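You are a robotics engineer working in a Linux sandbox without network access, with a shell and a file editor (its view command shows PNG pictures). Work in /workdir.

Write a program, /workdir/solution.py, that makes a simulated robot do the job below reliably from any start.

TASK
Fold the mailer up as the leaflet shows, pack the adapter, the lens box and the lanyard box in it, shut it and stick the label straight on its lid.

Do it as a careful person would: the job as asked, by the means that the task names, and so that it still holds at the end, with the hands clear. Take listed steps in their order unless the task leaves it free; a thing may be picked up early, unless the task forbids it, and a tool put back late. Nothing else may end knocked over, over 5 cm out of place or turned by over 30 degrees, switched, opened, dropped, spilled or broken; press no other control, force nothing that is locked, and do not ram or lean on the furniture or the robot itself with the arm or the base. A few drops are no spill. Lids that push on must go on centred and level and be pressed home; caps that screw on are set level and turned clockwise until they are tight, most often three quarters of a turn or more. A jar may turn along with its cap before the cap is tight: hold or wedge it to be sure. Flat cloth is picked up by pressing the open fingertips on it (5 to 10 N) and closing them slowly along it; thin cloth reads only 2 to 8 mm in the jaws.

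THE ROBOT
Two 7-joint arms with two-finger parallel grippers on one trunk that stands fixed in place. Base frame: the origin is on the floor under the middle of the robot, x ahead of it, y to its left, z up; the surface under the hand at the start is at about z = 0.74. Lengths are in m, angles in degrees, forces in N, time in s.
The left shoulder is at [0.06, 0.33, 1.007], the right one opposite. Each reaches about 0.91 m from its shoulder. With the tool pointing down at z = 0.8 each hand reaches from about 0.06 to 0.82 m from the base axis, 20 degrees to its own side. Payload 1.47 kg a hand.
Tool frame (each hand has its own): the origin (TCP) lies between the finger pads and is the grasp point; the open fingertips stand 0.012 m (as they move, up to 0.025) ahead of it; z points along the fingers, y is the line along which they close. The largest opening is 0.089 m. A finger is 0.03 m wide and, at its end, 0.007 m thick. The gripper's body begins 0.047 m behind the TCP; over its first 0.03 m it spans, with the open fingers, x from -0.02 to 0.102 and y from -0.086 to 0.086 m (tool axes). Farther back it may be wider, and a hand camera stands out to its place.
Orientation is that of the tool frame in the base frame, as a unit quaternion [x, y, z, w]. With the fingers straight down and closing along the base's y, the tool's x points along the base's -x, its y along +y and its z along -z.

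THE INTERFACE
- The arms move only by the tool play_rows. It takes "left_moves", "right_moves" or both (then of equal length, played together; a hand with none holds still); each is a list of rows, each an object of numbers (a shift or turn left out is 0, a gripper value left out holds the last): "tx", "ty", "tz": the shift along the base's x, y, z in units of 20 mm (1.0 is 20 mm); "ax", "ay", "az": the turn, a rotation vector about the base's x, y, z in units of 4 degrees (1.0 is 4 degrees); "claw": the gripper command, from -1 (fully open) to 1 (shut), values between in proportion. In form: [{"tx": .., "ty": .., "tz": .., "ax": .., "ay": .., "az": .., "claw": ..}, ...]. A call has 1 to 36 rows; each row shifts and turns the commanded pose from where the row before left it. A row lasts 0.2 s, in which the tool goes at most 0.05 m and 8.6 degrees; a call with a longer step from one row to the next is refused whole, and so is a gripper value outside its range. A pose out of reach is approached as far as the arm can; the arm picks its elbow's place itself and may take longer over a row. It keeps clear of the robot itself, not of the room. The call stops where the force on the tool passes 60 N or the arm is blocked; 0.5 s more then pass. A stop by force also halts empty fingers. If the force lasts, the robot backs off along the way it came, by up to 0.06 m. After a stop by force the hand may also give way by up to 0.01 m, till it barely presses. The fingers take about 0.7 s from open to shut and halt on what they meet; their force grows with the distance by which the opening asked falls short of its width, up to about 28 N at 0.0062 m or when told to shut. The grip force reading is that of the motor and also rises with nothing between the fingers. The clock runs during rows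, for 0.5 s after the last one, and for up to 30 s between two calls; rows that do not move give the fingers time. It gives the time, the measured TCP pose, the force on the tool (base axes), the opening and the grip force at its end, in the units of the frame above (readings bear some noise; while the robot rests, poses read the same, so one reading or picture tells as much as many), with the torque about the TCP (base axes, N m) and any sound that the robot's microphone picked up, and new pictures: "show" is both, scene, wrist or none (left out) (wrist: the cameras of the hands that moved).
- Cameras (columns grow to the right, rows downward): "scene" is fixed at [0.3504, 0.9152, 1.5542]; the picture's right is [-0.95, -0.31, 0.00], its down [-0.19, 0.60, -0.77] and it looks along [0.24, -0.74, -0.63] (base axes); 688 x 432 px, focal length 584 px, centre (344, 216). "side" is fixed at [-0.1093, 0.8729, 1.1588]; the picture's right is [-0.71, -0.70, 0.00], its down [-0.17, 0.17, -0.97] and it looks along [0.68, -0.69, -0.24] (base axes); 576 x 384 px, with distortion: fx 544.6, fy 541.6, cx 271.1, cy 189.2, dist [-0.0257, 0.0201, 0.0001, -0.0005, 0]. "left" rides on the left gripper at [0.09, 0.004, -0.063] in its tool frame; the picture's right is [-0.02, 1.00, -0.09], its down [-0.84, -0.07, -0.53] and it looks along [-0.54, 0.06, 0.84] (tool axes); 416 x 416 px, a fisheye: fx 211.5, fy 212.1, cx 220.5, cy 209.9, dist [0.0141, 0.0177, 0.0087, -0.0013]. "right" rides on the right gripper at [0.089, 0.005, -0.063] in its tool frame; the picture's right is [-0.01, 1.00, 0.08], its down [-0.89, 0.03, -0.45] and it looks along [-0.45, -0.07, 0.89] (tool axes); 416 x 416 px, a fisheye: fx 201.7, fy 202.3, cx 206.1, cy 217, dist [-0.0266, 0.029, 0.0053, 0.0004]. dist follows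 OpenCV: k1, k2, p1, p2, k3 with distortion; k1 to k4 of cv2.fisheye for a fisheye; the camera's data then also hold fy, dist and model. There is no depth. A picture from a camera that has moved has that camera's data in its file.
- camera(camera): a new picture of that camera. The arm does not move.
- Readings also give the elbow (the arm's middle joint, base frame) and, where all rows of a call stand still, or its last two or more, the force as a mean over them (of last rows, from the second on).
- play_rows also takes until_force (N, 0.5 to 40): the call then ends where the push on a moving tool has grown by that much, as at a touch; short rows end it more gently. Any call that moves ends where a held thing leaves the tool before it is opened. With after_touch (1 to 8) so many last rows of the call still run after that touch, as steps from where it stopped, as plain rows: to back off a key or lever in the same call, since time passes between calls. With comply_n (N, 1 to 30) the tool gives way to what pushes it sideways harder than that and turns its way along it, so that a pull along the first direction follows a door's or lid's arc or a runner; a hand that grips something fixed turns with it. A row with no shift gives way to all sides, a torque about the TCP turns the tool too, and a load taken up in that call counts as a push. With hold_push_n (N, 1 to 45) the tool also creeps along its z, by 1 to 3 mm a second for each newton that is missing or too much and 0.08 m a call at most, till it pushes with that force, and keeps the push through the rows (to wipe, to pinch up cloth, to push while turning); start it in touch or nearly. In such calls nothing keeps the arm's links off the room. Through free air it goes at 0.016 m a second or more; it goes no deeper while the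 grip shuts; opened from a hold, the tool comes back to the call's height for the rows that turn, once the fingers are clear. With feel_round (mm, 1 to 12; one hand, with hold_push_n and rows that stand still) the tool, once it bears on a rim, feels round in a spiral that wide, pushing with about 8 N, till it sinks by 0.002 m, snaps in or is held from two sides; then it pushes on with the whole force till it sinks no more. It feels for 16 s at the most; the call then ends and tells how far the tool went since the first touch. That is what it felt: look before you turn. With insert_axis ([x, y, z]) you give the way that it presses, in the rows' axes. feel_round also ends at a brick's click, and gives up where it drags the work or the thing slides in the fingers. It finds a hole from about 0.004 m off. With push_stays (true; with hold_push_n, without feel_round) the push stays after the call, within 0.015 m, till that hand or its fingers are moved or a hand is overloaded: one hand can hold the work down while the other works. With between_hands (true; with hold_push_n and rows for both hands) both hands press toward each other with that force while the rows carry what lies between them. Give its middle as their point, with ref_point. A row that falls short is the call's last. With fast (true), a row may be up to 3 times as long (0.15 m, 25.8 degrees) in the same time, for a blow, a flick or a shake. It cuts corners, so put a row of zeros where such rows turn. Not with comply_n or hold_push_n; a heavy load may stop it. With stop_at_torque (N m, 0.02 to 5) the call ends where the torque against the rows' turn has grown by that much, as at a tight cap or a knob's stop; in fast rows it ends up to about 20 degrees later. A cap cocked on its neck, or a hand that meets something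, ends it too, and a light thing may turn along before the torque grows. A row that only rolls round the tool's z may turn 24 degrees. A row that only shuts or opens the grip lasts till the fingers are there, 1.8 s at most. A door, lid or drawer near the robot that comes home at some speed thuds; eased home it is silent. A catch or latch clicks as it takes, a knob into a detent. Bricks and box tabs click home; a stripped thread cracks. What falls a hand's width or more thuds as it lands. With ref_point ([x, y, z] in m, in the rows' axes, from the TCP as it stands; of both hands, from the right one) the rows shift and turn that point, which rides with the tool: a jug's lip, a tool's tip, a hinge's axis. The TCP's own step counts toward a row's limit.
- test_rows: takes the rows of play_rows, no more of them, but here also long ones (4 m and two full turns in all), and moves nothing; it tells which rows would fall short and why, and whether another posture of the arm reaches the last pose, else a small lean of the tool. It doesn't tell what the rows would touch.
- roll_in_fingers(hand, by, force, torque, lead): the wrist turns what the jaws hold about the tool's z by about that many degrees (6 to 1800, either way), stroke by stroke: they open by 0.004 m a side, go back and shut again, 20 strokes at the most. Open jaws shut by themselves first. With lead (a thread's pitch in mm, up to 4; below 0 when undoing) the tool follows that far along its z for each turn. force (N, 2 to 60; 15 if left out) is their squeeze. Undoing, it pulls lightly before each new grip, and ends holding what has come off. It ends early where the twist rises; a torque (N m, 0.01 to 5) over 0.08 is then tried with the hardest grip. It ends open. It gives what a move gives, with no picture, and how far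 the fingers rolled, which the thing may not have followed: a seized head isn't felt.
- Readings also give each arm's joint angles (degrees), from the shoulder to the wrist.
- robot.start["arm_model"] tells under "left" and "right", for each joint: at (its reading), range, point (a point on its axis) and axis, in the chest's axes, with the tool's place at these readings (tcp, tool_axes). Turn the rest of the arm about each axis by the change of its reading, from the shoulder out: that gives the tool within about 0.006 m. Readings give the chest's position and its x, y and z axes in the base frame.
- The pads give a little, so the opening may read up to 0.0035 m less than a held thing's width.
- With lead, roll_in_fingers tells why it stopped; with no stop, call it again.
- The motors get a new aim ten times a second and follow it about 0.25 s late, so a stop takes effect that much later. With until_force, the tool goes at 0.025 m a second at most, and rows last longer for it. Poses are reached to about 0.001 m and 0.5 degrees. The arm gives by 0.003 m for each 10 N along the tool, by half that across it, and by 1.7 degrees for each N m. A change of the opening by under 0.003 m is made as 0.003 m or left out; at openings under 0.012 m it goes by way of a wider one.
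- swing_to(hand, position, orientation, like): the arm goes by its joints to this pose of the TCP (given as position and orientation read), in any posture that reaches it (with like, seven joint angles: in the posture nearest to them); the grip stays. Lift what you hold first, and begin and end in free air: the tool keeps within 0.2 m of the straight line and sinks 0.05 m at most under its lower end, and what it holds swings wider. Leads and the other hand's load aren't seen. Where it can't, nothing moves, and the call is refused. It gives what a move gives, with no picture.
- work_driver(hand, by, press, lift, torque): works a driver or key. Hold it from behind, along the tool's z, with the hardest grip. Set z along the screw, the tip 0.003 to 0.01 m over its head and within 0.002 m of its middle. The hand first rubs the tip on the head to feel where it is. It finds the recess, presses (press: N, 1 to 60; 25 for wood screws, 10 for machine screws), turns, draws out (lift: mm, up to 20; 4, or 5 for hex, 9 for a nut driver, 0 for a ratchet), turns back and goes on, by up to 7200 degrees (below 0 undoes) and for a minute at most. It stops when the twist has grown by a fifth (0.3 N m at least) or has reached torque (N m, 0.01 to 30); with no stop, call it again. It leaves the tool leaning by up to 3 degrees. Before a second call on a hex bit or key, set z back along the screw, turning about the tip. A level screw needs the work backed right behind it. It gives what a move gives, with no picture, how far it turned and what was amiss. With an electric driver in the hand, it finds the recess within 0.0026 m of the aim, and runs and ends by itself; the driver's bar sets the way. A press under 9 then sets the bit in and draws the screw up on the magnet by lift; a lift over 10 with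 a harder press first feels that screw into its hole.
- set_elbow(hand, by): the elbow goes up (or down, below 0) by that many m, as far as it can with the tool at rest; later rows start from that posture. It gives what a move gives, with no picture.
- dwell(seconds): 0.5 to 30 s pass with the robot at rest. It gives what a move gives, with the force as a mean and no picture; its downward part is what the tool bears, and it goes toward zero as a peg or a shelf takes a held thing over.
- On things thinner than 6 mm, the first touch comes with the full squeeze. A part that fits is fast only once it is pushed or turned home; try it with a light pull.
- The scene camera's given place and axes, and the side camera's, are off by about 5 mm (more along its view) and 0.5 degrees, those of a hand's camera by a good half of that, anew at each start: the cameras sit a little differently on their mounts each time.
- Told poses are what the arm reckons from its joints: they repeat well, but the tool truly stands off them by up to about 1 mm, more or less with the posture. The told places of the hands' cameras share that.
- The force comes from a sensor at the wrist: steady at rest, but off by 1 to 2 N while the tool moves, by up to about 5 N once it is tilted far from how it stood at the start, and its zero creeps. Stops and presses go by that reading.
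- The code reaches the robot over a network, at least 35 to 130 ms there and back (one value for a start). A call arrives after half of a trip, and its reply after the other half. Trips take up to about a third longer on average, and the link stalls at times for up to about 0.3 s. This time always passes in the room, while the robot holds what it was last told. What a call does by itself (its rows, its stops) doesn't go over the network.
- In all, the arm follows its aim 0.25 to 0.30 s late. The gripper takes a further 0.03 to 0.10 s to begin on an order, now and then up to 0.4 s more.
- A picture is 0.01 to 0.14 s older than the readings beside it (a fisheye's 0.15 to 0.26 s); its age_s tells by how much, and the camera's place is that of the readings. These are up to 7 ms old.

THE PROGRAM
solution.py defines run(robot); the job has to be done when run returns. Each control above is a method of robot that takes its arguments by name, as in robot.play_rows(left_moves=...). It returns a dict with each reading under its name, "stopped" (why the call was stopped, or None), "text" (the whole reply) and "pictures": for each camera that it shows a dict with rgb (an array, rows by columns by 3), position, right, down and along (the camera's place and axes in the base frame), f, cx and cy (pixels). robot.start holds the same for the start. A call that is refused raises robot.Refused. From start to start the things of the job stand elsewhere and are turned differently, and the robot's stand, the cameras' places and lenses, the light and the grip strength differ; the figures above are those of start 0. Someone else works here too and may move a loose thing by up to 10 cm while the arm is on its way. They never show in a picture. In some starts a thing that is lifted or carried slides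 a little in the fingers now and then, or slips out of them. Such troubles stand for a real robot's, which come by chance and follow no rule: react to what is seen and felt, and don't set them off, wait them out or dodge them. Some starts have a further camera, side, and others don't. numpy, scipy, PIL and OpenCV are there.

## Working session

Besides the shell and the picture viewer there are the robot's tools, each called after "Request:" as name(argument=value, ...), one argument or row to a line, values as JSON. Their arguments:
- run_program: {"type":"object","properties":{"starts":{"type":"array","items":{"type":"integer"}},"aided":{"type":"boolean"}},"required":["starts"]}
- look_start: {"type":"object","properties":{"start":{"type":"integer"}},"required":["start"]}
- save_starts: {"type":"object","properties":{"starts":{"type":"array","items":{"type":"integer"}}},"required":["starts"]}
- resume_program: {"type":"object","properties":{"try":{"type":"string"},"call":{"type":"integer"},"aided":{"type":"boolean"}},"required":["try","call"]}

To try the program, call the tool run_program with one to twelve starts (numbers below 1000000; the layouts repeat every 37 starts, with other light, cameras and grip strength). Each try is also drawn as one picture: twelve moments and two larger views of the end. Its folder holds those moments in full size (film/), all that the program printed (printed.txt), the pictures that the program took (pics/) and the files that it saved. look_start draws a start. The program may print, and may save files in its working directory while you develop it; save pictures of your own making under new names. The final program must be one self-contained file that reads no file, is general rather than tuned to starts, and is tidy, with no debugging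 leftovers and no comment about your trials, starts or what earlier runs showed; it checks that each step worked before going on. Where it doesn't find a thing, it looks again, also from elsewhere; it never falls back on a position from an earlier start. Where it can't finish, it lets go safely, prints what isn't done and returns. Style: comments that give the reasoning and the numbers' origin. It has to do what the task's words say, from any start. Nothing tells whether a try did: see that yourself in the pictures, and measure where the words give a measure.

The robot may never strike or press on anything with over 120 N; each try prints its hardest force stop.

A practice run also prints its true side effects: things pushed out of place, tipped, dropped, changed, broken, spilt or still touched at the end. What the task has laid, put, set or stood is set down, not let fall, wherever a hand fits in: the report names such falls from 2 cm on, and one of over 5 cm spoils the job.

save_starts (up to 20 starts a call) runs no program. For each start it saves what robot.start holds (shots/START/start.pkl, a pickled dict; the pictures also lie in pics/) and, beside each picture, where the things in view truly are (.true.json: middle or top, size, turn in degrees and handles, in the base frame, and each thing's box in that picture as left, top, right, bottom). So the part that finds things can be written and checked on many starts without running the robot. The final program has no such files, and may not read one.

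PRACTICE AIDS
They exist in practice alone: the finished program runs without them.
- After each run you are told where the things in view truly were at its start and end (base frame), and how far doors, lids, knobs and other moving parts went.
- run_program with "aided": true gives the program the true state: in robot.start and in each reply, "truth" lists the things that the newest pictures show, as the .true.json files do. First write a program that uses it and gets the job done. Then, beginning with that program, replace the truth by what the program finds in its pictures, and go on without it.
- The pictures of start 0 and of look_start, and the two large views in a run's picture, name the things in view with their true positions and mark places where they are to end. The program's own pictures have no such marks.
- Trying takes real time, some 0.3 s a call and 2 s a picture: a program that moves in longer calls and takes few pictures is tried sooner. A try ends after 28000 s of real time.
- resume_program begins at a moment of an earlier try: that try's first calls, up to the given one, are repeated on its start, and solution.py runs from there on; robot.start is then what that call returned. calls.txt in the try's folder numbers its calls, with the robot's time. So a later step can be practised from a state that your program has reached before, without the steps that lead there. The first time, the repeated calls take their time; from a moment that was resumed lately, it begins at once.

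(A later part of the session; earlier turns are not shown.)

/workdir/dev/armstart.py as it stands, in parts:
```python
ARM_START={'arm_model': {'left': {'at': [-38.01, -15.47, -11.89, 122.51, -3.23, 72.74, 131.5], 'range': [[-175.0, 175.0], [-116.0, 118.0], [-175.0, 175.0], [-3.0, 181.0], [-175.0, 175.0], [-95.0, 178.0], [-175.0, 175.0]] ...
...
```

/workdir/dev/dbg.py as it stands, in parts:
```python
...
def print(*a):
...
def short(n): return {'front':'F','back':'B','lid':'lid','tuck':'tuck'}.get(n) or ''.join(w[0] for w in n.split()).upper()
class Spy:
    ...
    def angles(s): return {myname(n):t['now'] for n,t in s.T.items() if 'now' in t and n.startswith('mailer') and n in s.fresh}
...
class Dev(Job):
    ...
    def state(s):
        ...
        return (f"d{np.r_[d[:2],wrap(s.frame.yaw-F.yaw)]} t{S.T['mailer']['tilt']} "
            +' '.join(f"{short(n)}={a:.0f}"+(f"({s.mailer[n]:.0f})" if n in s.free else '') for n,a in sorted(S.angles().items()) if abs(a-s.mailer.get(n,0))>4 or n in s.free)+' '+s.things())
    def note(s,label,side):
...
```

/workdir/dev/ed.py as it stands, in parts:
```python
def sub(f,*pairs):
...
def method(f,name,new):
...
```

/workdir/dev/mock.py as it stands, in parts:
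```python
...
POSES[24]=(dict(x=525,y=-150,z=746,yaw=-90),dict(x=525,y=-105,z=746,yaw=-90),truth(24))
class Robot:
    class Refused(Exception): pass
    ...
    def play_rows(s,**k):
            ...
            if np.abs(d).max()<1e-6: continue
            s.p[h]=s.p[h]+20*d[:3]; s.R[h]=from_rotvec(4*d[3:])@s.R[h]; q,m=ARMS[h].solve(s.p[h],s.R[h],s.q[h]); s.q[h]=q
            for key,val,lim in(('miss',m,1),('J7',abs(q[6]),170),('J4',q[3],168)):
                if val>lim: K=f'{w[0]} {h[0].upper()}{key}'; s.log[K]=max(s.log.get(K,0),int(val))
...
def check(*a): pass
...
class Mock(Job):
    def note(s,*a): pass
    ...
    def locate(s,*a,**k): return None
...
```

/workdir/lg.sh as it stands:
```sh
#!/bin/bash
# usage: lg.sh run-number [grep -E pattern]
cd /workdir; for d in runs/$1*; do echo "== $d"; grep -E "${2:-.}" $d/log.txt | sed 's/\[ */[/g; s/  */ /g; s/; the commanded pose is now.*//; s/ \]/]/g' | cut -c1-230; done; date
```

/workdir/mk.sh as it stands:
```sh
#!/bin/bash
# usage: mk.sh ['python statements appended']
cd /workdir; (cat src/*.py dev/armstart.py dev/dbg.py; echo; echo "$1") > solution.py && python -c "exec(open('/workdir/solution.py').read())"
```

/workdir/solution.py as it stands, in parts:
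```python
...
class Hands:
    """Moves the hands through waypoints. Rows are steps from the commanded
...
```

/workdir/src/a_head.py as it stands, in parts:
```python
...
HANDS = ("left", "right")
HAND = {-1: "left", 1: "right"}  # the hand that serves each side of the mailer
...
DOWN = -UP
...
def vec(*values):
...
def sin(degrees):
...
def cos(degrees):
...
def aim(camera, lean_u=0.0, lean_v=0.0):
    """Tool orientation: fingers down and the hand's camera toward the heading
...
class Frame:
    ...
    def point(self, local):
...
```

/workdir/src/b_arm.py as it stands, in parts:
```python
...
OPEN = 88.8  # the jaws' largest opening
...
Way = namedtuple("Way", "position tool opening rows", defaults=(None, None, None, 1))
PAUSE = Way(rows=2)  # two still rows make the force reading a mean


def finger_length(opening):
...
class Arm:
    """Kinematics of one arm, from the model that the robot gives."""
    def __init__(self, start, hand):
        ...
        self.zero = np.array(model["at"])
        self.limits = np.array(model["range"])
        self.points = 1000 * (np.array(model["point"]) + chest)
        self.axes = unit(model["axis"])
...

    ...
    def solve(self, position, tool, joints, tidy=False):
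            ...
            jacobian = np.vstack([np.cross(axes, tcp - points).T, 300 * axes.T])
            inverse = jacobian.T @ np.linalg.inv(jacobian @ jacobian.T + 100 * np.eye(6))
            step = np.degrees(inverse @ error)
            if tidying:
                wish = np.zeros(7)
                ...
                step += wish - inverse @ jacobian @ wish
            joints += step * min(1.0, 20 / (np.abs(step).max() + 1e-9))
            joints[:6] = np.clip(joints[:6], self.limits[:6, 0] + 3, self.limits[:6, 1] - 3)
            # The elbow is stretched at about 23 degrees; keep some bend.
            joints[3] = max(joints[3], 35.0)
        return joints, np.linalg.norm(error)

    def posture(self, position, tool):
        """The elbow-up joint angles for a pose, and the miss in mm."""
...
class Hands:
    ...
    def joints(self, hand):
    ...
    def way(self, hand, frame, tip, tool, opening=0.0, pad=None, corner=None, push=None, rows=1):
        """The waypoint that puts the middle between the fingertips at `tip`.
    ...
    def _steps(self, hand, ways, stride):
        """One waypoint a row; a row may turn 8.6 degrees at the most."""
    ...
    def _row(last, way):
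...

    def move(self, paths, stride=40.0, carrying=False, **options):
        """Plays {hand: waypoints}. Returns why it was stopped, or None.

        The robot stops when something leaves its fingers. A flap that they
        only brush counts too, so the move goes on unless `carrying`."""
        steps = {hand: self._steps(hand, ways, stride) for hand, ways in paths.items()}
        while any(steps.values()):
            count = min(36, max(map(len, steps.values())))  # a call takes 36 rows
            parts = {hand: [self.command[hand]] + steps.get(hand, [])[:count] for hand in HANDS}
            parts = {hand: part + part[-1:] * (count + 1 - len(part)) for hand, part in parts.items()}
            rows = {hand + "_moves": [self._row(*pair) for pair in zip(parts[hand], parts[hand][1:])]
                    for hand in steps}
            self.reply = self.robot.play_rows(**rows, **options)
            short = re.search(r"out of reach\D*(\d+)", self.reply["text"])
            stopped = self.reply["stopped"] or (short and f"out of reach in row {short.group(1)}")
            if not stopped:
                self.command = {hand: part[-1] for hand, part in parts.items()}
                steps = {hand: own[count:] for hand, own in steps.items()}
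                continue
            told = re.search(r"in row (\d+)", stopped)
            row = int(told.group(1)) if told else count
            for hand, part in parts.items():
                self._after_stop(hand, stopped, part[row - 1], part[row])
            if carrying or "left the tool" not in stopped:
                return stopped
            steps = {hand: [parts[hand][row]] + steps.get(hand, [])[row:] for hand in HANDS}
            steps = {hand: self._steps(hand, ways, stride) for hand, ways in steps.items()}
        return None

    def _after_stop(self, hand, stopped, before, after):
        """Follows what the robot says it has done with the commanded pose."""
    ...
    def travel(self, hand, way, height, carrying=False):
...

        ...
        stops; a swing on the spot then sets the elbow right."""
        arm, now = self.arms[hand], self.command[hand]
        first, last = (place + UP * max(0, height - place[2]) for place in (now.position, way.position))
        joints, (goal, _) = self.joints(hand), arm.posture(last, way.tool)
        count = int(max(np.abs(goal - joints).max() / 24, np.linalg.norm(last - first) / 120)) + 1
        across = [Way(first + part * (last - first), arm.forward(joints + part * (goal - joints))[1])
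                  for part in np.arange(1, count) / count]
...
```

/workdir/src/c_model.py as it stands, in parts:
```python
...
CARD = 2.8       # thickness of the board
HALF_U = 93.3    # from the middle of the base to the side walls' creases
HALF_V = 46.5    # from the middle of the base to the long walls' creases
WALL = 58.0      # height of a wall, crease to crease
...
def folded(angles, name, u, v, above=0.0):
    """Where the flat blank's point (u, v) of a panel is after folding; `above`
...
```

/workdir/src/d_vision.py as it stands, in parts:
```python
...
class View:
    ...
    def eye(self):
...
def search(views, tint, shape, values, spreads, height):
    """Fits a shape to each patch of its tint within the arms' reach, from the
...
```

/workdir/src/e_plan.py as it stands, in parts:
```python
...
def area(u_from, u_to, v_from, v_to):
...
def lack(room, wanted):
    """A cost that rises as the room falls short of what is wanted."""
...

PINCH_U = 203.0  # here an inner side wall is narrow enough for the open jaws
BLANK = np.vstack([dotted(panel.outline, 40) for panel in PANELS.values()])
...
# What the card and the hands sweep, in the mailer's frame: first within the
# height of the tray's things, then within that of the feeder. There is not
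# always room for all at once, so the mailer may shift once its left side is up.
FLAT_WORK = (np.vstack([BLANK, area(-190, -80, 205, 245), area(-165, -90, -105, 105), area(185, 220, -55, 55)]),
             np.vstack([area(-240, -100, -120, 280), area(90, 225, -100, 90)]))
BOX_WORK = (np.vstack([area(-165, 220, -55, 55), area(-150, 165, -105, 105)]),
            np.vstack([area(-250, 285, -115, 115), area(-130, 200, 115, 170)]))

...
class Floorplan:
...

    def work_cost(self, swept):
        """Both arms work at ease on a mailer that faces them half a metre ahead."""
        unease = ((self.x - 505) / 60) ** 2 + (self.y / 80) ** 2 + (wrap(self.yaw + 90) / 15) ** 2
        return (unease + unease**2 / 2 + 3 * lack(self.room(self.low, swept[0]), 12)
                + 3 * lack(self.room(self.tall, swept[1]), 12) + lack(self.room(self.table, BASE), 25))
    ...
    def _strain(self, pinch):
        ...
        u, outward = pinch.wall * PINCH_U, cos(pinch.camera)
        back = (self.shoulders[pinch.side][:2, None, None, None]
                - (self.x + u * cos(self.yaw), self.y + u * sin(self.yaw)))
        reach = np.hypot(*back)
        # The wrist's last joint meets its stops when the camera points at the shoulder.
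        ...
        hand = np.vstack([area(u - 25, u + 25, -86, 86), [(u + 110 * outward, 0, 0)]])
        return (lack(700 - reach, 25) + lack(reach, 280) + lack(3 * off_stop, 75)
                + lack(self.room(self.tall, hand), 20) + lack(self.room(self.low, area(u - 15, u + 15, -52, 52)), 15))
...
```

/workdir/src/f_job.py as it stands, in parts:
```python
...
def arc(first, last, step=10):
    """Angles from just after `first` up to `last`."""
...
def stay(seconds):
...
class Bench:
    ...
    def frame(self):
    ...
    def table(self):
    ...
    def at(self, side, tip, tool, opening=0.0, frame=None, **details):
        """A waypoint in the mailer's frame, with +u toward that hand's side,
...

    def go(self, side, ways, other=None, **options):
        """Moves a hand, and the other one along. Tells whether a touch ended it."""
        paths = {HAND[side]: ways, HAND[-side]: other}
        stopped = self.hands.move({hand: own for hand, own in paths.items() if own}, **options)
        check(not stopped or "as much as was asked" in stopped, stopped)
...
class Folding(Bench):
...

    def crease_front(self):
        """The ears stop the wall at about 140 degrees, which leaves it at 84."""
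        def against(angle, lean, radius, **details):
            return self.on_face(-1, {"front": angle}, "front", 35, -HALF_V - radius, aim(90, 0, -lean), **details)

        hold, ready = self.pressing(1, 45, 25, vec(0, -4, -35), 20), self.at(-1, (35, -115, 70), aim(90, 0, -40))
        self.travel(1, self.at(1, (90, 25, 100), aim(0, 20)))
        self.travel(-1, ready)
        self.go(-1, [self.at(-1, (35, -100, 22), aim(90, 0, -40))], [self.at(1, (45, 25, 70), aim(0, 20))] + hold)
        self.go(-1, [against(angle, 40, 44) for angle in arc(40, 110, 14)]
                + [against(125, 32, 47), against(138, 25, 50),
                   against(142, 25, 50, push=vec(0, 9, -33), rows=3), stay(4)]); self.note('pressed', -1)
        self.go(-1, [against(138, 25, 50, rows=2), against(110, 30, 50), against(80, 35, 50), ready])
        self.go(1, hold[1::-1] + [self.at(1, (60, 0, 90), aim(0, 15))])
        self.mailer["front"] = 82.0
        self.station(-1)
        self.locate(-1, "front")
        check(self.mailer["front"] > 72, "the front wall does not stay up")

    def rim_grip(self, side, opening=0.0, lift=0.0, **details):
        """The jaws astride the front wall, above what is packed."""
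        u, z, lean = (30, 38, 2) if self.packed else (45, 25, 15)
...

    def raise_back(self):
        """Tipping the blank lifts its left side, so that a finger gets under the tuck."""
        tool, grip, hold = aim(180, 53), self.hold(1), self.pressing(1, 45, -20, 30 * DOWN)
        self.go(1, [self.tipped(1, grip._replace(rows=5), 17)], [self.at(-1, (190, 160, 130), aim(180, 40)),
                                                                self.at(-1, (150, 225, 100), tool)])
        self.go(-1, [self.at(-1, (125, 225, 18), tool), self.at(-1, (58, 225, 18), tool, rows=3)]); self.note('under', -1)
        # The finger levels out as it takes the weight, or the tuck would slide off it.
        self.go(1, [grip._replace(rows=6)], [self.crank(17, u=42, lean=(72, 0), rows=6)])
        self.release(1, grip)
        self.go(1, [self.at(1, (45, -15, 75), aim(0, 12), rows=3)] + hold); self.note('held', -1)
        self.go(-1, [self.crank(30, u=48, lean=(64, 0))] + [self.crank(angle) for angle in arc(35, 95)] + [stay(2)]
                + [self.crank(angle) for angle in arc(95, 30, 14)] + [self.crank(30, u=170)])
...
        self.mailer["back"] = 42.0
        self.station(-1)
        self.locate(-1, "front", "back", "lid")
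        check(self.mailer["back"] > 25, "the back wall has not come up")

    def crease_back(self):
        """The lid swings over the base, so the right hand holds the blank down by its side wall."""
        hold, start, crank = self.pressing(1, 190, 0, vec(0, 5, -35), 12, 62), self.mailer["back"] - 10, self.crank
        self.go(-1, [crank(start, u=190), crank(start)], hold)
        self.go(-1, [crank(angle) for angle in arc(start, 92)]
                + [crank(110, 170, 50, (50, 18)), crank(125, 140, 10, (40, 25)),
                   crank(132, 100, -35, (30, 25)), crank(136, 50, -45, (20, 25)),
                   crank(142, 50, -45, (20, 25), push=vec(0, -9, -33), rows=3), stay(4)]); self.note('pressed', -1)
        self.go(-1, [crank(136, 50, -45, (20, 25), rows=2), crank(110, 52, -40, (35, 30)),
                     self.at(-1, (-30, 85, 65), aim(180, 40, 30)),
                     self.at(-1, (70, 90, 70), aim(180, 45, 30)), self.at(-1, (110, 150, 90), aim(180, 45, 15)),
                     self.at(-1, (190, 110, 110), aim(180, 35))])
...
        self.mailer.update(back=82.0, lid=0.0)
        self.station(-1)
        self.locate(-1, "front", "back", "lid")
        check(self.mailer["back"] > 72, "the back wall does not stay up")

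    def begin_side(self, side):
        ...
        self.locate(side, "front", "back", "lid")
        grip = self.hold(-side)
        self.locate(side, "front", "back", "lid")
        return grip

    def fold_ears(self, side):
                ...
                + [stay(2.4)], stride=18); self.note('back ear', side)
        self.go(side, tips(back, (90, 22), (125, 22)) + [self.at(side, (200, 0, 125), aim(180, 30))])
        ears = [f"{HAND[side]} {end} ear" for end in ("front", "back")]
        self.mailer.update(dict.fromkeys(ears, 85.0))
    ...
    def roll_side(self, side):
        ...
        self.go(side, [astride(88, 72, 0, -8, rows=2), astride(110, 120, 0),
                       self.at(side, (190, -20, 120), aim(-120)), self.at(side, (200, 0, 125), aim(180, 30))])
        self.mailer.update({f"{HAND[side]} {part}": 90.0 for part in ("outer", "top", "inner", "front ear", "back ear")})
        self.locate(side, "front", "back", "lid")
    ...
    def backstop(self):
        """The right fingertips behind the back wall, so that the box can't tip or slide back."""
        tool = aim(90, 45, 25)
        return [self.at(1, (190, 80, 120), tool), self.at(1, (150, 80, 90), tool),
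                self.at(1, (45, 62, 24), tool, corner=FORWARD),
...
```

```bash
cd /workdir/dev && python - <<'E'
from ed import *
sub('b','''        self.limits = np.array(model["range"])
''','''        self.limits = np.array(model["range"]).T + [[3], [-3]]
        self.limits[0, 3] = 35.0  # the elbow is stretched at about 23 degrees; keep some bend
        self.limits[:, 6] = -720, 720  # the last joint is wrapped into its range afterwards
''','''            inverse = jacobian.T @ np.linalg.inv(jacobian @ jacobian.T + 100 * np.eye(6))
            step = np.degrees(inverse @ error)
''','''            for _ in range(2):  # the second time without joints that press on a stop
                inverse = jacobian.T @ np.linalg.inv(jacobian @ jacobian.T + 100 * np.eye(6))
                step = np.degrees(inverse @ error)
                jacobian[:, joints == np.where(step < 0, *self.limits)] = 0
''','''            joints += step * min(1.0, 20 / (np.abs(step).max() + 1e-9))
            joints[:6] = np.clip(joints[:6], self.limits[:6, 0] + 3, self.limits[:6, 1] - 3)
            # The elbow is stretched at about 23 degrees; keep some bend.
            joints[3] = max(joints[3], 35.0)
''','''            joints = np.clip(joints + step * min(1.0, 20 / (np.abs(step).max() + 1e-9)), *self.limits)
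''')
method('f','crank','''
    def crank(self, angle, radius=106, u=97, lean=(53, 0), **details):
        """The left fingertips behind the back wall and the lid, which turn as
        one; at first behind the wing, close to its root."""
        return self.on_face(-1, {"back": angle}, "back", u, HALF_V + radius, aim(180, *lean), **details)
''')
method('f','raise_back','''
    def raise_back(self):
        """Tipping the blank lifts its left side, so that a finger gets under the lid."""
        tool, grip, hold = aim(180, 60), self.hold(1), self.pressing(1, 45, -15, 25 * DOWN)
        self.go(1, [self.tipped(1, grip._replace(rows=5), 17)], [self.at(-1, (190, 150, 125), aim(180, 45))])
        self.go(-1, [self.at(-1, (165, 150, 52), tool), self.at(-1, (135, 150, 36), tool),
                     self.at(-1, (95, 150, 30), tool, rows=3)]); self.note('under', -1)
        # The finger levels out as it takes the weight, or the wing would slide off it.
        self.go(1, [grip._replace(rows=6)], [self.crank(35, 116, lean=(70, 0), rows=6)])
        self.release(1, grip, 45)
        self.go(1, [self.at(1, (45, -15, 75), aim(0, 12), rows=3), self.at(1, (45, -15, 35), aim(0, 12))] + hold); self.note('held', -1)
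        self.go(-1, [self.crank(45, 112, lean=(62, 0))] + [self.crank(angle) for angle in arc(45, 100)] + [stay(2)]
                + [self.crank(angle) for angle in arc(100, 32, 14)] + [self.crank(32, u=175)])
        self.go(1, hold[1::-1] + [self.at(1, (175, 0, 40), aim(0, 12), 62)])
        self.mailer["back"] = 50.0
        self.station(-1)
        self.locate(-1, "front", "back", "lid")
        check(self.mailer["back"] > 35, "the back wall has not come up")
''')
method('f','crease_back','''
    def crease_back(self):
        """The lid swings over the base, so the right hand holds the blank by its
        side wall. The last push wedges the blank forward: it is made near to that
        hand, whose jaws are open so that the blank can't turn under them."""
        hold, start, crank = self.pressing(1, 190, 0, vec(0, 5, -35), 12, 62), self.mailer["back"] - 12, self.crank
        self.go(-1, [crank(start, u=185), crank(start)], hold)
        self.go(-1, [crank(angle) for angle in arc(start, 105)]
                + [crank(122, lean=(42, 8)), crank(128, 95, 20, (30, 8)), crank(132, 70, -35, (28, 5)),
                   crank(136, 50, -45, (28, 5)), crank(142, 50, -45, (28, 5), push=vec(0, -9, -30), rows=3), stay(4)]); self.note('pressed', -1)
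        self.go(-1, [crank(136, 50, -45, (28, 5), rows=2), self.at(-1, (-25, 70, 55), aim(180, 38, 5), rows=3),
                     self.at(-1, (30, 130, 70), aim(180, 45), rows=3), self.at(-1, (190, 130, 100), aim(180, 35))])
        self.go(1, hold[1::-1] + [self.at(1, (200, 0, 90), aim(0, 12), 62), self.aside(1)])
        self.mailer.update(back=82.0, lid=0.0)
        self.station(-1)
        self.locate(-1, "front", "back", "lid")
        check(self.mailer["back"] > 72, "the back wall does not stay up")
''')
sub('e','''np.vstack([BLANK, area(-190, -80, 205, 245), area(-165, -90, -105, 105), area(185, 220, -55, 55)]),
             np.vstack([area(-240, -100, -120, 280), area(90, 225, -100, 90)]))''','''np.vstack([BLANK, area(-165, -90, -105, 170), area(185, 220, -55, 55)]),
             np.vstack([area(-300, -100, -120, 205), area(90, 235, -100, 90)]))''')
sub('/workdir/dev/mock.py','class Robot:','''REAL={h:Arm(ARM_START,h) for h in HANDS}
for a in REAL.values(): a.limits[:,6]=-173,173; a.limits[0,3]=30
class Robot:''','ARMS[h].solve','REAL[h].solve',"('J7',abs(q[6]),170)","('J3',abs(q[2]),65)")
sub('/workdir/dev/dbg.py',"if abs(a-s.mailer.get(n,0))>4 or n in s.free)","if abs(a-s.mailer.get(n,0))>(7 if n[-3:] in('top','ner') else 4) and not(n[-3:]=='ear' and -25<a<0 and s.stage>3) or n in s.free)+''.join(f' {short(n)}({s.mailer[n]:.0f})' for n in s.free if n not in S.angles())")
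E
time python mock.py 2 7 0 3 7 11 12 14 15 20 23 24 27 36; python mock.py 11 14 0 3 7 11 12 14 15 20 23 24 27 36
```

```text
0 [555, 0, -90] 249 raise_front:269 LJ3 83
3 [495, 15, -90] 251 raise_front:269 LJ3 67; fold_ears:380 LJ3 72; fold_ears:381 LJ3 67; roll_side:425 LJ3 65; roll_side:431 LJ3 68; begin_side:363 LJ3 68; fold_ears:380 RJ3 74; fold_ears:381 RJ3 69; fold_ears:383 RJ3 68
7 [450, -30, -97] 251 raise_front:269 LJ4 168; raise_front:269 LJ3 68; fold_ears:380 LJ3 71; fold_ears:381 LJ3 66; roll_side:425 LJ3 65; roll_side:431 LJ3 68; begin_side:363 LJ3 68; fold_ears:380 RJ3 85; fold_ears:381 RJ3 73; fold_ears:383 RJ3 115; raise_side:395 RJ3 126; raise_side:396 RJ3 122; raise_side:397 RJ3 114; raise_side:399 RJ3 120; roll_side:424 RJ3 116; roll_side:425 RJ3 103; roll_side:426 RJ3 75; roll_side:429 RJ3 73; roll_side:431 RJ3 124
11 [555, 135, -75] 253 raise_front:269 LJ3 68; fold_ears:380 LJ3 73; fold_ears:381 LJ3 68; fold_ears:383 LJ3 65; roll_side:425 LJ3 68; roll_side:431 LJ3 71; begin_side:363 LJ3 70
12 [525, 0, -67] 252 raise_front:269 LJ3 97; fold_ears:380 LJ3 81; fold_ears:381 LJ3 69; fold_ears:383 LJ3 115; raise_side:395 LJ3 131; raise_side:396 LJ3 128; raise_side:397 LJ3 122; raise_side:399 LJ3 122; roll_side:424 LJ3 117; roll_side:425 LJ3 102; roll_side:431 LJ3 128; begin_side:363 LJ3 130; fold_ears:380 RJ3 72; fold_ears:381 RJ3 70; fold_ears:383 RJ3 68
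14 [585, -135, -105] 258 raise_front:269 LJ3 125; raise_back:328 Lmiss 45; raise_back:329 Lmiss 48; raise_back:332 Lmiss 49; raise_back:332 LJ3 68; raise_back:335 Lmiss 42; station:79 Lmiss 41; crease_back:348 Lmiss 37; crease_back:349 Lmiss 23; crease_back:352 Lmiss 31; fold_ears:380 RJ3 71; fold_ears:381 RJ3 67; fold_ears:383 RJ3 65
15 [495, 150, -75] 251 raise_front:269 LJ4 172; fold_ears:380 LJ3 84; fold_ears:381 LJ3 76; fold_ears:383 LJ3 121; raise_side:395 LJ3 110; raise_side:396 LJ3 71; raise_side:397 LJ3 105; raise_side:399 LJ3 120; roll_side:424 LJ3 145; roll_side:425 LJ3 141; roll_side:426 LJ3 144; roll_side:427 LJ3 146; roll_side:429 LJ3 147; roll_side:431 LJ3 147; begin_side:363 LJ3 162
20 [570, 0, -90] 247 raise_front:269 LJ3 86
23 [480, -135, -90] 251 raise_front:269 LJ3 100; fold_ears:380 LJ3 70; fold_ears:383 LJ3 84; raise_side:395 LJ3 82; raise_side:396 LJ3 68; raise_side:399 LJ3 80; roll_side:424 LJ3 82; roll_side:425 LJ3 67; roll_side:431 LJ3 77; begin_side:363 LJ3 102; fold_ears:380 RJ3 66; roll_side:425 RJ3 75; roll_side:426 RJ3 68; roll_side:429 RJ3 69; roll_side:431 RJ3 75
24 [525, -150, -90] 251 raise_front:269 LJ3 110; fold_ears:383 LJ3 65; roll_side:424 LJ3 70; begin_side:363 LJ3 94
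27 [555, -105, -82] 251 raise_front:269 LJ3 111; fold_ears:383 LJ3 72; raise_side:395 LJ3 70; raise_side:399 LJ3 70; roll_side:424 LJ3 74; roll_side:431 LJ3 67; begin_side:363 LJ3 97
36 [570, 60, -90] 250 raise_front:269 LJ3 72
0 [555, 0, -90] 130 
3 [495, 30, -90] 132 
7 [465, 30, -105] 136 
11 [555, 165, -97] 130 
12 [510, 75, -90] 132 
14 [585, -105, -105] 136 fold_wing:468 Lmiss 7; fold_wing:469 LJ3 68; fold_wing:471 LJ3 68
15 [510, 210, -82] 128 crease_tuck:495 Rmiss 16; shut_lid:526 Rmiss 16
20 [585, 15, -90] 130 
23 [495, -90, -90] 132 
24 [525, -105, -90] 130 
27 [555, -60, -82] 133 crease_tuck:493 Rmiss 18; crease_tuck:495 Rmiss 10; shut_lid:526 Rmiss 15
36 [570, 60, -90] 130 
real	0m8.948s
user	0m9.081s
sys	0m0.060s
```

```bash
cd /workdir && (cat src/*.py dev/armstart.py dev/dbg.py; cat <<'E'
def run(robot):
    S=Spy(robot); H=Hands(S)
    def show(r): print(r['clock'],1000*np.array(r['left_position']),1000*np.array(r['right_position']),Rotation.from_quat(r['right_orientation']).as_matrix()[:,2]*100,r['right_gripper_width']*1000,r['left_gripper_width']*1000,r['right_joint angles'])
    show(robot.start)
    show(S.play_rows(right_moves=[{'tx':1,'claw':-1+i/10} for i in range(20)],left_moves=[{'tz':0.1,'claw':-1+i/10} for i in range(20)]))
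    show(S.play_rows(right_moves=[{'tx':0}]*3,left_moves=[{'tz':0}]*3))
    show(S.play_rows(right_moves=[{'tx':-1}]*10,left_moves=[{'tz':0}]*10))
    show(S.play_rows(right_moves=[{'tx':1}]*10+[{'tx':0.2}]*10+[{'tx':-1}]*12))
    show(S.play_rows(right_moves=[{'tx':-1}]*10))
E
) > solution.py
```

```text
(no output)
```

Request:
run_program(
  starts=[0],
  aided=true,
)

```text
start 0: the program ran to its end; ended at 12 s after 5 calls; force stops 0; side effects: none; picture: runs/067_start0/film.png
truly, at the start (base frame, m): mailer middle [0.585, -0.047, 0.741], turned -89.0 degrees; adapter middle [0.747, 0.438, 0.756], turned 23.0 degrees; mailer inside top [0.589, -0.047, 0.743], turned -89.0 degrees; lens box middle [0.664, 0.383, 0.754], turned 123.0 degrees; lanyard box middle [0.58, 0.317, 0.752], turned 15.0 degrees; label middle [0.601, -0.356, 0.815], turned -122.0 degrees; mailer front wall middle [0.509, -0.048, 0.741], turned to 0.0 degrees (shut 90.0, open 0.0); mailer right outer wall middle [0.586, -0.169, 0.741], turned to -0.0 degrees (shut 90.0, open 0.0); mailer right front ear middle [0.512, -0.158, 0.741], turned to -0.0 degrees (shut 90.0, open 0.0); mailer back wall middle [0.66, -0.045, 0.741], turned to -0.0 degrees (shut 90.0, open 0.0); mailer right wall top middle [0.587, -0.201, 0.741], turned to -0.0 degrees (shut 90.0, open 0.0); mailer right back ear middle [0.66, -0.155, 0.741], turned to 0.0 degrees (shut 90.0, open 0.0); mailer right inner wall middle [0.587, -0.233, 0.741], turned to -0.0 degrees (shut 90.0, open 0.0); mailer left front ear middle [0.509, 0.062, 0.741], turned to -0.0 degrees (shut 90.0, open 0.0); mailer left outer wall middle [0.583, 0.076, 0.741], turned to -0.0 degrees (shut 90.0, open 0.0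); mailer lid middle [0.734, -0.044, 0.741], turned to -0.0 degrees (shut 90.0, open 0.0)
truly, at the end (base frame, m): mailer middle [0.585, -0.047, 0.741], turned -89.0 degrees; adapter middle [0.747, 0.438, 0.756], turned 23.0 degrees; mailer inside top [0.589, -0.047, 0.743], turned -89.0 degrees; lens box middle [0.664, 0.383, 0.754], turned 123.0 degrees; lanyard box middle [0.58, 0.317, 0.752], turned 15.0 degrees; label middle [0.601, -0.356, 0.815], turned -122.0 degrees; mailer front wall middle [0.509, -0.048, 0.741], turned to 0.0 degrees (shut 90.0, open 0.0); mailer right front ear middle [0.512, -0.158, 0.741], turned to -0.0 degrees (shut 90.0, open 0.0); mailer right outer wall middle [0.586, -0.169, 0.741], turned to -0.0 degrees (shut 90.0, open 0.0); mailer right wall top middle [0.587, -0.201, 0.741], turned to -0.0 degrees (shut 90.0, open 0.0); mailer left front ear middle [0.509, 0.062, 0.741], turned to -0.0 degrees (shut 90.0, open 0.0); mailer right inner wall middle [0.587, -0.233, 0.741], turned to -0.0 degrees (shut 90.0, open 0.0); mailer back wall middle [0.66, -0.045, 0.741], turned to -0.0 degrees (shut 90.0, open 0.0); mailer right back ear middle [0.66, -0.155, 0.741], turned to 0.0 degrees (shut 90.0, open 0.0); mailer left outer wall middle [0.583, 0.076, 0.741], turned to -0.0 degrees (shut 90.0, open 0.0); mailer left wall top middle [0.582, 0.108, 0.741], turned to -0.0 degrees (shut 90.0, open 0.0)
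truly, parts that move: mailer front wall turns from 90 (shut) to 0 (open) degrees: 0 at the start, 0 to 0 on the way, 0 at the end; mailer right outer wall turns from 90 (shut) to 0 (open) degrees: -0 at the start, -0 to -0 on the way, -0 at the end; mailer right front ear turns from 90 (shut) to 0 (open) degrees: -0 at the start, -0 to -0 on the way, -0 at the end; mailer back wall turns from 90 (shut) to 0 (open) degrees: -0 at the start, -0 to -0 on the way, -0 at the end; mailer right wall top turns from 90 (shut) to 0 (open) degrees: -0 at the start, -0 to -0 on the way, -0 at the end; mailer right back ear turns from 90 (shut) to 0 (open) degrees: 0 at the start, 0 to 0 on the way, 0 at the end; mailer right inner wall turns from 90 (shut) to 0 (open) degrees: -0 at the start, -0 to -0 on the way, -0 at the end; mailer left front ear turns from 90 (shut) to 0 (open) degrees: -0 at the start, -0 to -0 on the way, -0 at the end
```

```bash
cd /workdir && ./lg.sh 067
```

```text
== runs/067_start0
0.0 [309.5 642.7 1028.] [565.5 -96.1 984.2] [0. 0. -100.] 88.8 88.8 [-12.1, 21.3, 44.4, 93.2, -15.5, 71.9, -144.8]
 [1] play_rows: ['right hand out of reach, approached as far as the arm can: row 8 (row 8: the arm is stretched; short by 0.022 m and 0.0 degrees)']
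2.4 [309.6 642.5 1044.3] [703.6 -95.8 983.6] [0.2 -0.2 -100.] 58.4 57.6 [15.3, 63.1, 30.2, 18.4, -27.3, 100.6, -155.3]
3.6 [309.6 642.4 1044.1] [703.5 -95.8 983.6] [0.2 -0.2 -100.] 58.4 57.6 [15.3, 63.1, 30.2, 18.5, -27.2, 100.6, -155.2]
6.5 [309.6 642.4 1044.1] [503.7 -96.8 983.6] [0.2 -0.2 -100.] 58.4 57.6 [-20.1, 8.2, 50.7, 107.7, -7.1, 67.2, -146.9]
 [4] play_rows: ['right hand out of reach, approached as far as the arm can: row 11 (row 11: the arm is stretched; short by 0.004 m and 0.0 degrees)']
9.5 [309.6 642.5 1044.1] [704.4 -97.1 982.8] [0.2 -0.2 -100.] 58.4 57.6 [12.8, 60.5, 33.0, 24.6, -28.7, 98.2, -153.9]
12.2 [309.6 642.4 1044.1] [503.8 -96.8 983.7] [0.4 -0. -100.] 58.4 57.6 [-35.3, 13.0, 68.4, 107.6, -13.2, 67.9, -142.3]
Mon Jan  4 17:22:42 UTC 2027
```

```bash
cd /workdir/dev; python - <<'E'
from ed import *
method('b','move','''
    def move(self, paths, stride=40.0, carrying=False, **options):
        """Plays {hand: waypoints}. Returns why it was stopped, or None.

        The robot stops when something leaves its fingers. A flap that they
        only brush counts too, so the move goes on unless `carrying`. It also
        goes on after a row that is only just out of reach."""
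        while any(paths.values()):
            steps = {hand: self._steps(hand, paths.get(hand, []), stride) for hand in HANDS}
            count = min(36, max(map(len, steps.values())))  # a call takes 36 rows
            parts = {hand: [self.command[hand]] + steps[hand][:count] for hand in HANDS}
            parts = {hand: part + part[-1:] * (count + 1 - len(part)) for hand, part in parts.items()}
            rows = {hand + "_moves": [self._row(*pair) for pair in zip(parts[hand], parts[hand][1:])]
                    for hand in HANDS if steps[hand]}
            self.reply = self.robot.play_rows(**rows, **options)
            stopped, short = self.reply["stopped"], SHORT.search(self.reply["text"])
            told = re.search(r"row (\\d+)", stopped or (short[0] if short else ""))
            row = int(told[1]) if told else count
            for hand, part in parts.items():
                self.command[hand] = part[row]
                if stopped or f"{hand} hand out of reach" in self.reply["text"]:
                    self._after_stop(hand, stopped or "", part[row - bool(stopped)], part[row])
            if stopped and (carrying or "left the tool" not in stopped):
                return stopped
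            if short and (float(short[1]) > 0.015 or float(short[2]) > 12):
                return short[0]
            paths = {hand: [parts[hand][row]] * bool(stopped) + steps[hand][row:] for hand in HANDS}
        return None
''')
sub('b','''PAUSE = Way(rows=2)  # two still rows make the force reading a mean
''','''PAUSE = Way(rows=2)  # two still rows make the force reading a mean
SHORT = re.compile(r"out of reach.*?short by ([\\d.]+) m and ([\\d.]+) degrees")
''')
sub('f','''        paths = {HAND[side]: ways, HAND[-side]: other}
        stopped = self.hands.move({hand: own for hand, own in paths.items() if own}, **options)''','''        stopped = self.hands.move({HAND[side]: ways, HAND[-side]: other}, **options)''','def go(self, side, ways, other=None, **options)','def go(self, side, ways, other=(), **options)',
'aim(90, 45, 25)','aim(90, 52, 18)','[self.at(1, (190, 80, 120), tool), self.at(1, (150, 80, 90), tool),','[self.at(1, (190, 65, 120), tool), self.at(1, (130, 78, 70), tool),',
'''        self.go(side, tips(back, (90, 22), (125, 22)) + [self.at(side, (200, 0, 125), aim(180, 30))])
''','''        self.go(side, tips(back, (90, 22), (125, 22)) + [self.at(side, (190, 0, 110), aim(180, 30))])
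        self.station(side)
''','''                       self.at(side, (190, -20, 120), aim(-120)), self.at(side, (200, 0, 125), aim(180, 30))])
''','''                       self.at(side, (190, -20, 140), aim(-120))])
        self.station(side)
''')
sub('e','''        return (unease + unease**2 / 2 + 3''','''        for side, point in swept[2].items():
            unease += lack(REACH - np.hypot(*self._to_shoulder(side, *point)), 0)
        return (unease + unease**2 / 2 + 3''','''    def work_cost(self, swept):''','''    def _to_shoulder(self, side, u, v):
        """For each pose, the level way from this point of the mailer to a shoulder."""
        return self.shoulders[side][:2, None, None, None] - (self.x + u * cos(self.yaw) - v * sin(self.yaw),
                                                             self.y + u * sin(self.yaw) + v * cos(self.yaw))

    def work_cost(self, swept):''','''        back = (self.shoulders[pinch.side][:2, None, None, None]
                - (self.x + u * cos(self.yaw), self.y + u * sin(self.yaw)))
''','''        back = self._to_shoulder(pinch.side, u, 0)
''','lack(700 - reach, 25)','lack(REACH - reach, 25)','''area(90, 235, -100, 90)]))''','''area(90, 235, -100, 90)]),
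             {-1: (-320, 150), 1: (115, 25)})''','''area(-130, 200, 115, 170)]))''','''area(-130, 200, 115, 170)]),
            {-1: (0, 0), 1: (245, 145)})''','''PINCH_U = 203.0''','''REACH = 700.0  # from a shoulder to the wrist, with some bend left in the elbow
PINCH_U = 203.0''','''height of the tray's things, then within that of the feeder. There is not
# always room for all at once, so the mailer may shift once its left side is up.''','''height of the tray's things, then within that of the feeder; last, how far out
# each wrist goes. There is not always room for all at once, so the mailer may
# shift once its left side is up.''')
E
python poses.py | sed 's/\. / /g; s/  */ /g' | grep -E "^(14|15|20|27|36|11|0|7) "; python mock.py 2 14 0 11 14 15 20 24 27 36 | sed 's/[a-z_]*:[0-9]* .J3 [0-9]*;\? \?//g'; cd ..; ./mk.sh
```

```text
0 [555 -15.] -90.0 [36, 57, 21] [555 0.] -90.0 [81, 21, 18]
7 [450 -30.] -97.5 [20, 9, 21] [465 30.] -105.0 [3, 9, 21]
11 [555 135.] -90.0 [9, 9, -10] [555 165.] -97.5 [21, 3, 3]
14 [ 570 -165.] -90.0 [10, 32, -13] [ 585 -120.] -97.5 [21, 15, 3]
15 [510 165.] -82.5 [12, 6, 24] [510 210.] -82.5 [51, 6, 39]
20 [570 0.] -90.0 [12, 48, 15] [585 15.] -90.0 [46, 12, 27]
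27 [ 555 -105.] -82.5 [12, 15, 20] [555 -60.] -82.5 [15, 9, 27]
36 [570 60.] -90.0 [22, 78, 16] [570 60.] -90.0 [66, 21, 16]Traceback (most recent call last):
  File "/workdir/dev/mock.py", line 51, in <module>
    for n,f in J.steps()[a:b+1]: f()
                                 ~^^
  File "/workdir/src/g_pack.py", line 108, in pack
    frame, lean, height, width = self.pick(name)
                                 ~~~~~~~~~^^^^^^
  File "/workdir/src/g_pack.py", line 52, in pick
    item = self.find_item(name, [self.look(-1)])
  File "/workdir/src/g_pack.py", line 23, in find_item
    values, views = self.find(name, self.lookouts([-1], views), name, block_shape,
                    ~~~~~~~~~^^^^^^^^^^^^^^^^^^^^^^^^^^^^^^^^^^^^^^^^^^^^^^^^^^^^^
                              sized(self.table + TRAY_FLOOR, ITEMS[name]), ITEM_SPREADS, 15)
                              ^^^^^^^^^^^^^^^^^^^^^^^^^^^^^^^^^^^^^^^^^^^^^^^^^^^^^^^^^^^^^^
  File "/workdir/src/f_job.py", line 99, in find
    found = search(views, *sought)
  File "/workdir/src/d_vision.py", line 208, in search
    for place in view.patches(tint, z):
                 ^^^^^^^^^^^^
AttributeError: 'NoneType' object has no attribute 'patches'
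```

```bash
cd /workdir/dev && python p1.py 11 14 12 28 | cut -c1-200; (python mock.py 2 7 11 14 15 24; python mock.py 11 14 14 15 27) | sed 's/[a-z_]*:[0-9]* .J3 [0-9]*;\? \?//g'
```

```text
11 [((-1, -1, 180), 10, 9, 1.4)] A [555. 135.] -90.0 [9, 9, -10] B [555. 165.] -97.5 [21, 3, 3] 1s
14 [((1, 1, 180), 34, 15, 0.0)] A [ 570. -165.] -90.0 [10, 32, -13] B [ 585. -120.] -97.5 [21, 15, 3] 1s
12 [((1, 1, 180), 10, -4, 0.0)] A [525.  30.] -82.5 [22, 28, 27] B [525.  75.] -90.0 [12, 15, 36] 1s
28 [((1, 1, 180), 4, -22, 0.0)] A [555. 105.] -82.5 [12, 45, 16] B [540. 120.] -82.5 [75, 12, 6] 1s
11 [555, 135, -90] 268 raise_front:268 LJ4 171; raise_front:275 Lmiss 108; raise_front:276 Lmiss 129; 
14 [570, -165, -90] 267 raise_front:275 Lmiss 10
15 [510, 165, -82] 267 raise_front:268 LJ4 177; raise_front:269 LJ4 173; crease_front:289 LJ4 173; station:78 LJ4 169; 
24 [525, -150, -90] 263 
14 [585, -120, -97] 132 
15 [510, 210, -82] 128 
27 [555, -60, -82] 133 
```

View /workdir/tmp/a.png

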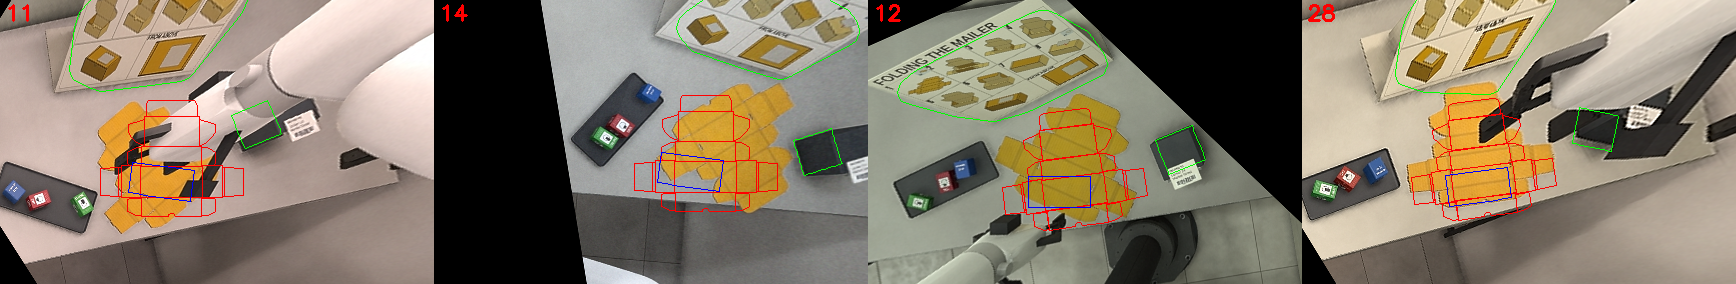

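```bash
cd /workdir/dev && python - <<'E'
from ed import *
method('f','raise_front','''
    def roomy_side(self):
        """The hand with more room between its shoulder and the front wall."""
        return 1 if self.frame.point((0, -250, 0))[1] > 0 else -1

    def raise_front(self):
        """One hand lifts its side of the blank, so that the other can take
        the front wall by its faces and turn it up against the table."""
        def astride(angle, opening=0.0, back=0.0, **details):
            tool = aim(180, 0, max(angle, 48) - 90)
            rim = folded({"front": angle}, "front", -30, -HALF_V - WALL, -CARD / 2)
            return self.at(side, rim + (26 - back) * tool[:, 2], tool, opening, pad=FORWARD, **details)

        def lifted(way, degrees=20):
            return self.tipped(side, way, degrees, HALF_U)

        side = self.roomy_side()
        jaws = self.pinch_blank(-side, -side, 90 - 90 * side)
        self.go(-side, [lifted(jaws(degrees / 2), degrees) for degrees in arc(0, 20, 5)], carrying=True)
        self.travel(side, lifted(astride(0, 64, 70)))
        self.go(side, [lifted(astride(0, 64, rows=5)), PAUSE]
                + [lifted(astride(angle, 64 - 1.2 * angle)) for angle in arc(0, 48, 8)] + [lifted(astride(48))])
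        self.go(side, [lifted(astride(48), degrees) for degrees in arc(20, 0, 4)],
                [lifted(jaws(degrees / 2 + 1), degrees) for degrees in arc(20, 0, 4)]); self.note('down', side)
        self.go(-side, [jaws(1, OPEN), jaws(12, OPEN, rows=2), jaws(100, OPEN),
                        self.at(-side, (225, 0, 130), aim(180, 30), OPEN)])
        self.go(side, [astride(angle) for angle in arc(48, 100, 8)] + [stay(1.6)]
                + [astride(angle) for angle in arc(100, 56, 8)]
                + [Way(opening=30), astride(56, 30, 70)._replace(opening=None)])
        self.mailer["front"] = 52.0
        self.locate(-side, "front")
        check(self.mailer["front"] > 40, "the front wall has not come up")
''')
method('f','crease_front','''
    def crease_front(self):
        """The ears stop the wall at about 145 degrees, which leaves it at 83."""
        def against(angle, lean, radius, **details):
            return self.on_face(side, {"front": angle}, "front", 35, -HALF_V - radius, aim(90, 0, -lean), **details)

        side = self.roomy_side()
        hold, ready = self.pressing(-side, 45, 25, vec(0, -4, -35), 20), self.at(side, (35, -115, 70), aim(90, 0, -40))
        self.travel(-side, self.at(-side, (90, 25, 100), aim(0, 20)))
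        self.travel(side, ready)
        self.go(side, [self.at(side, (35, -104, 22), aim(90, 0, -40))], [self.at(-side, (45, 25, 70), aim(0, 20))] + hold)
        self.go(side, [against(angle, 40, 44) for angle in arc(36, 110, 14)]
                + [against(125, 32, 47), against(138, 25, 50),
                   against(142, 25, 50, push=vec(0, 9, -30), rows=3), stay(4)]); self.note('pressed', side)
        self.go(side, [against(138, 25, 50, rows=2), against(110, 30, 50), against(80, 35, 50), ready])
        self.go(-side, hold[1::-1] + [self.at(-side, (60, 0, 90), aim(0, 15)), self.aside(-side)])
        self.mailer["front"] = 82.0
        self.station(side)
        self.locate(side, "front")
        check(self.mailer["front"] > 72, "the front wall does not stay up")
''')
sub('f','''        tool, grip, hold = aim(180, 60), self.hold(1), self.pressing(1, 45, -15, 25 * DOWN)
''','''        tool, grip, hold = aim(180, 60), self.begin_side(-1), self.pressing(1, 45, -15, 25 * DOWN)
''','''        grip = self.hold(-side)
        self.locate(side, "front", "back", "lid")
        return grip
''','''        return self.hold(-side)
''')
sub('e','area(-165, -90, -105, 170), area(185, 220, -55, 55)','area(-165, -90, -105, 170), area(-218, 218, -52, 52)')
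sub('b','''        arm, now = self.arms[hand], self.command[hand]
''','''        arm, now = self.arms[hand], self.command[hand]
        if (np.linalg.norm(way.position - now.position) < 30
                and np.abs(arm.posture(way.position, way.tool)[0] - self.joints(hand)).max() < 25):
            return self.move({hand: [way]}, carrying=carrying)
''')
E
python mock.py 2 7 0 3 7 11 12 14 15 24 | sed 's/[a-z_]*:[0-9]* .J3 [0-9]*;\? \?//g'; cd ..; ./mk.sh; sed -i 's/grep -E "${2:-.}" $d\/log.txt/grep -E "${2:-.}" $d\/log.txt | grep -v "swing [lr]"/' lg.sh
```

```text
0 [555, -15, -90] 258 
3 [495, 15, -90] 278 
7 [450, -30, -97] 281 
11 [555, 135, -90] 275 
12 [525, 30, -82] 259 
14 [570, -165, -90] 262 raise_front:280 Lmiss 10
15 [510, 165, -82] 274 
24 [525, -150, -90] 260 
```

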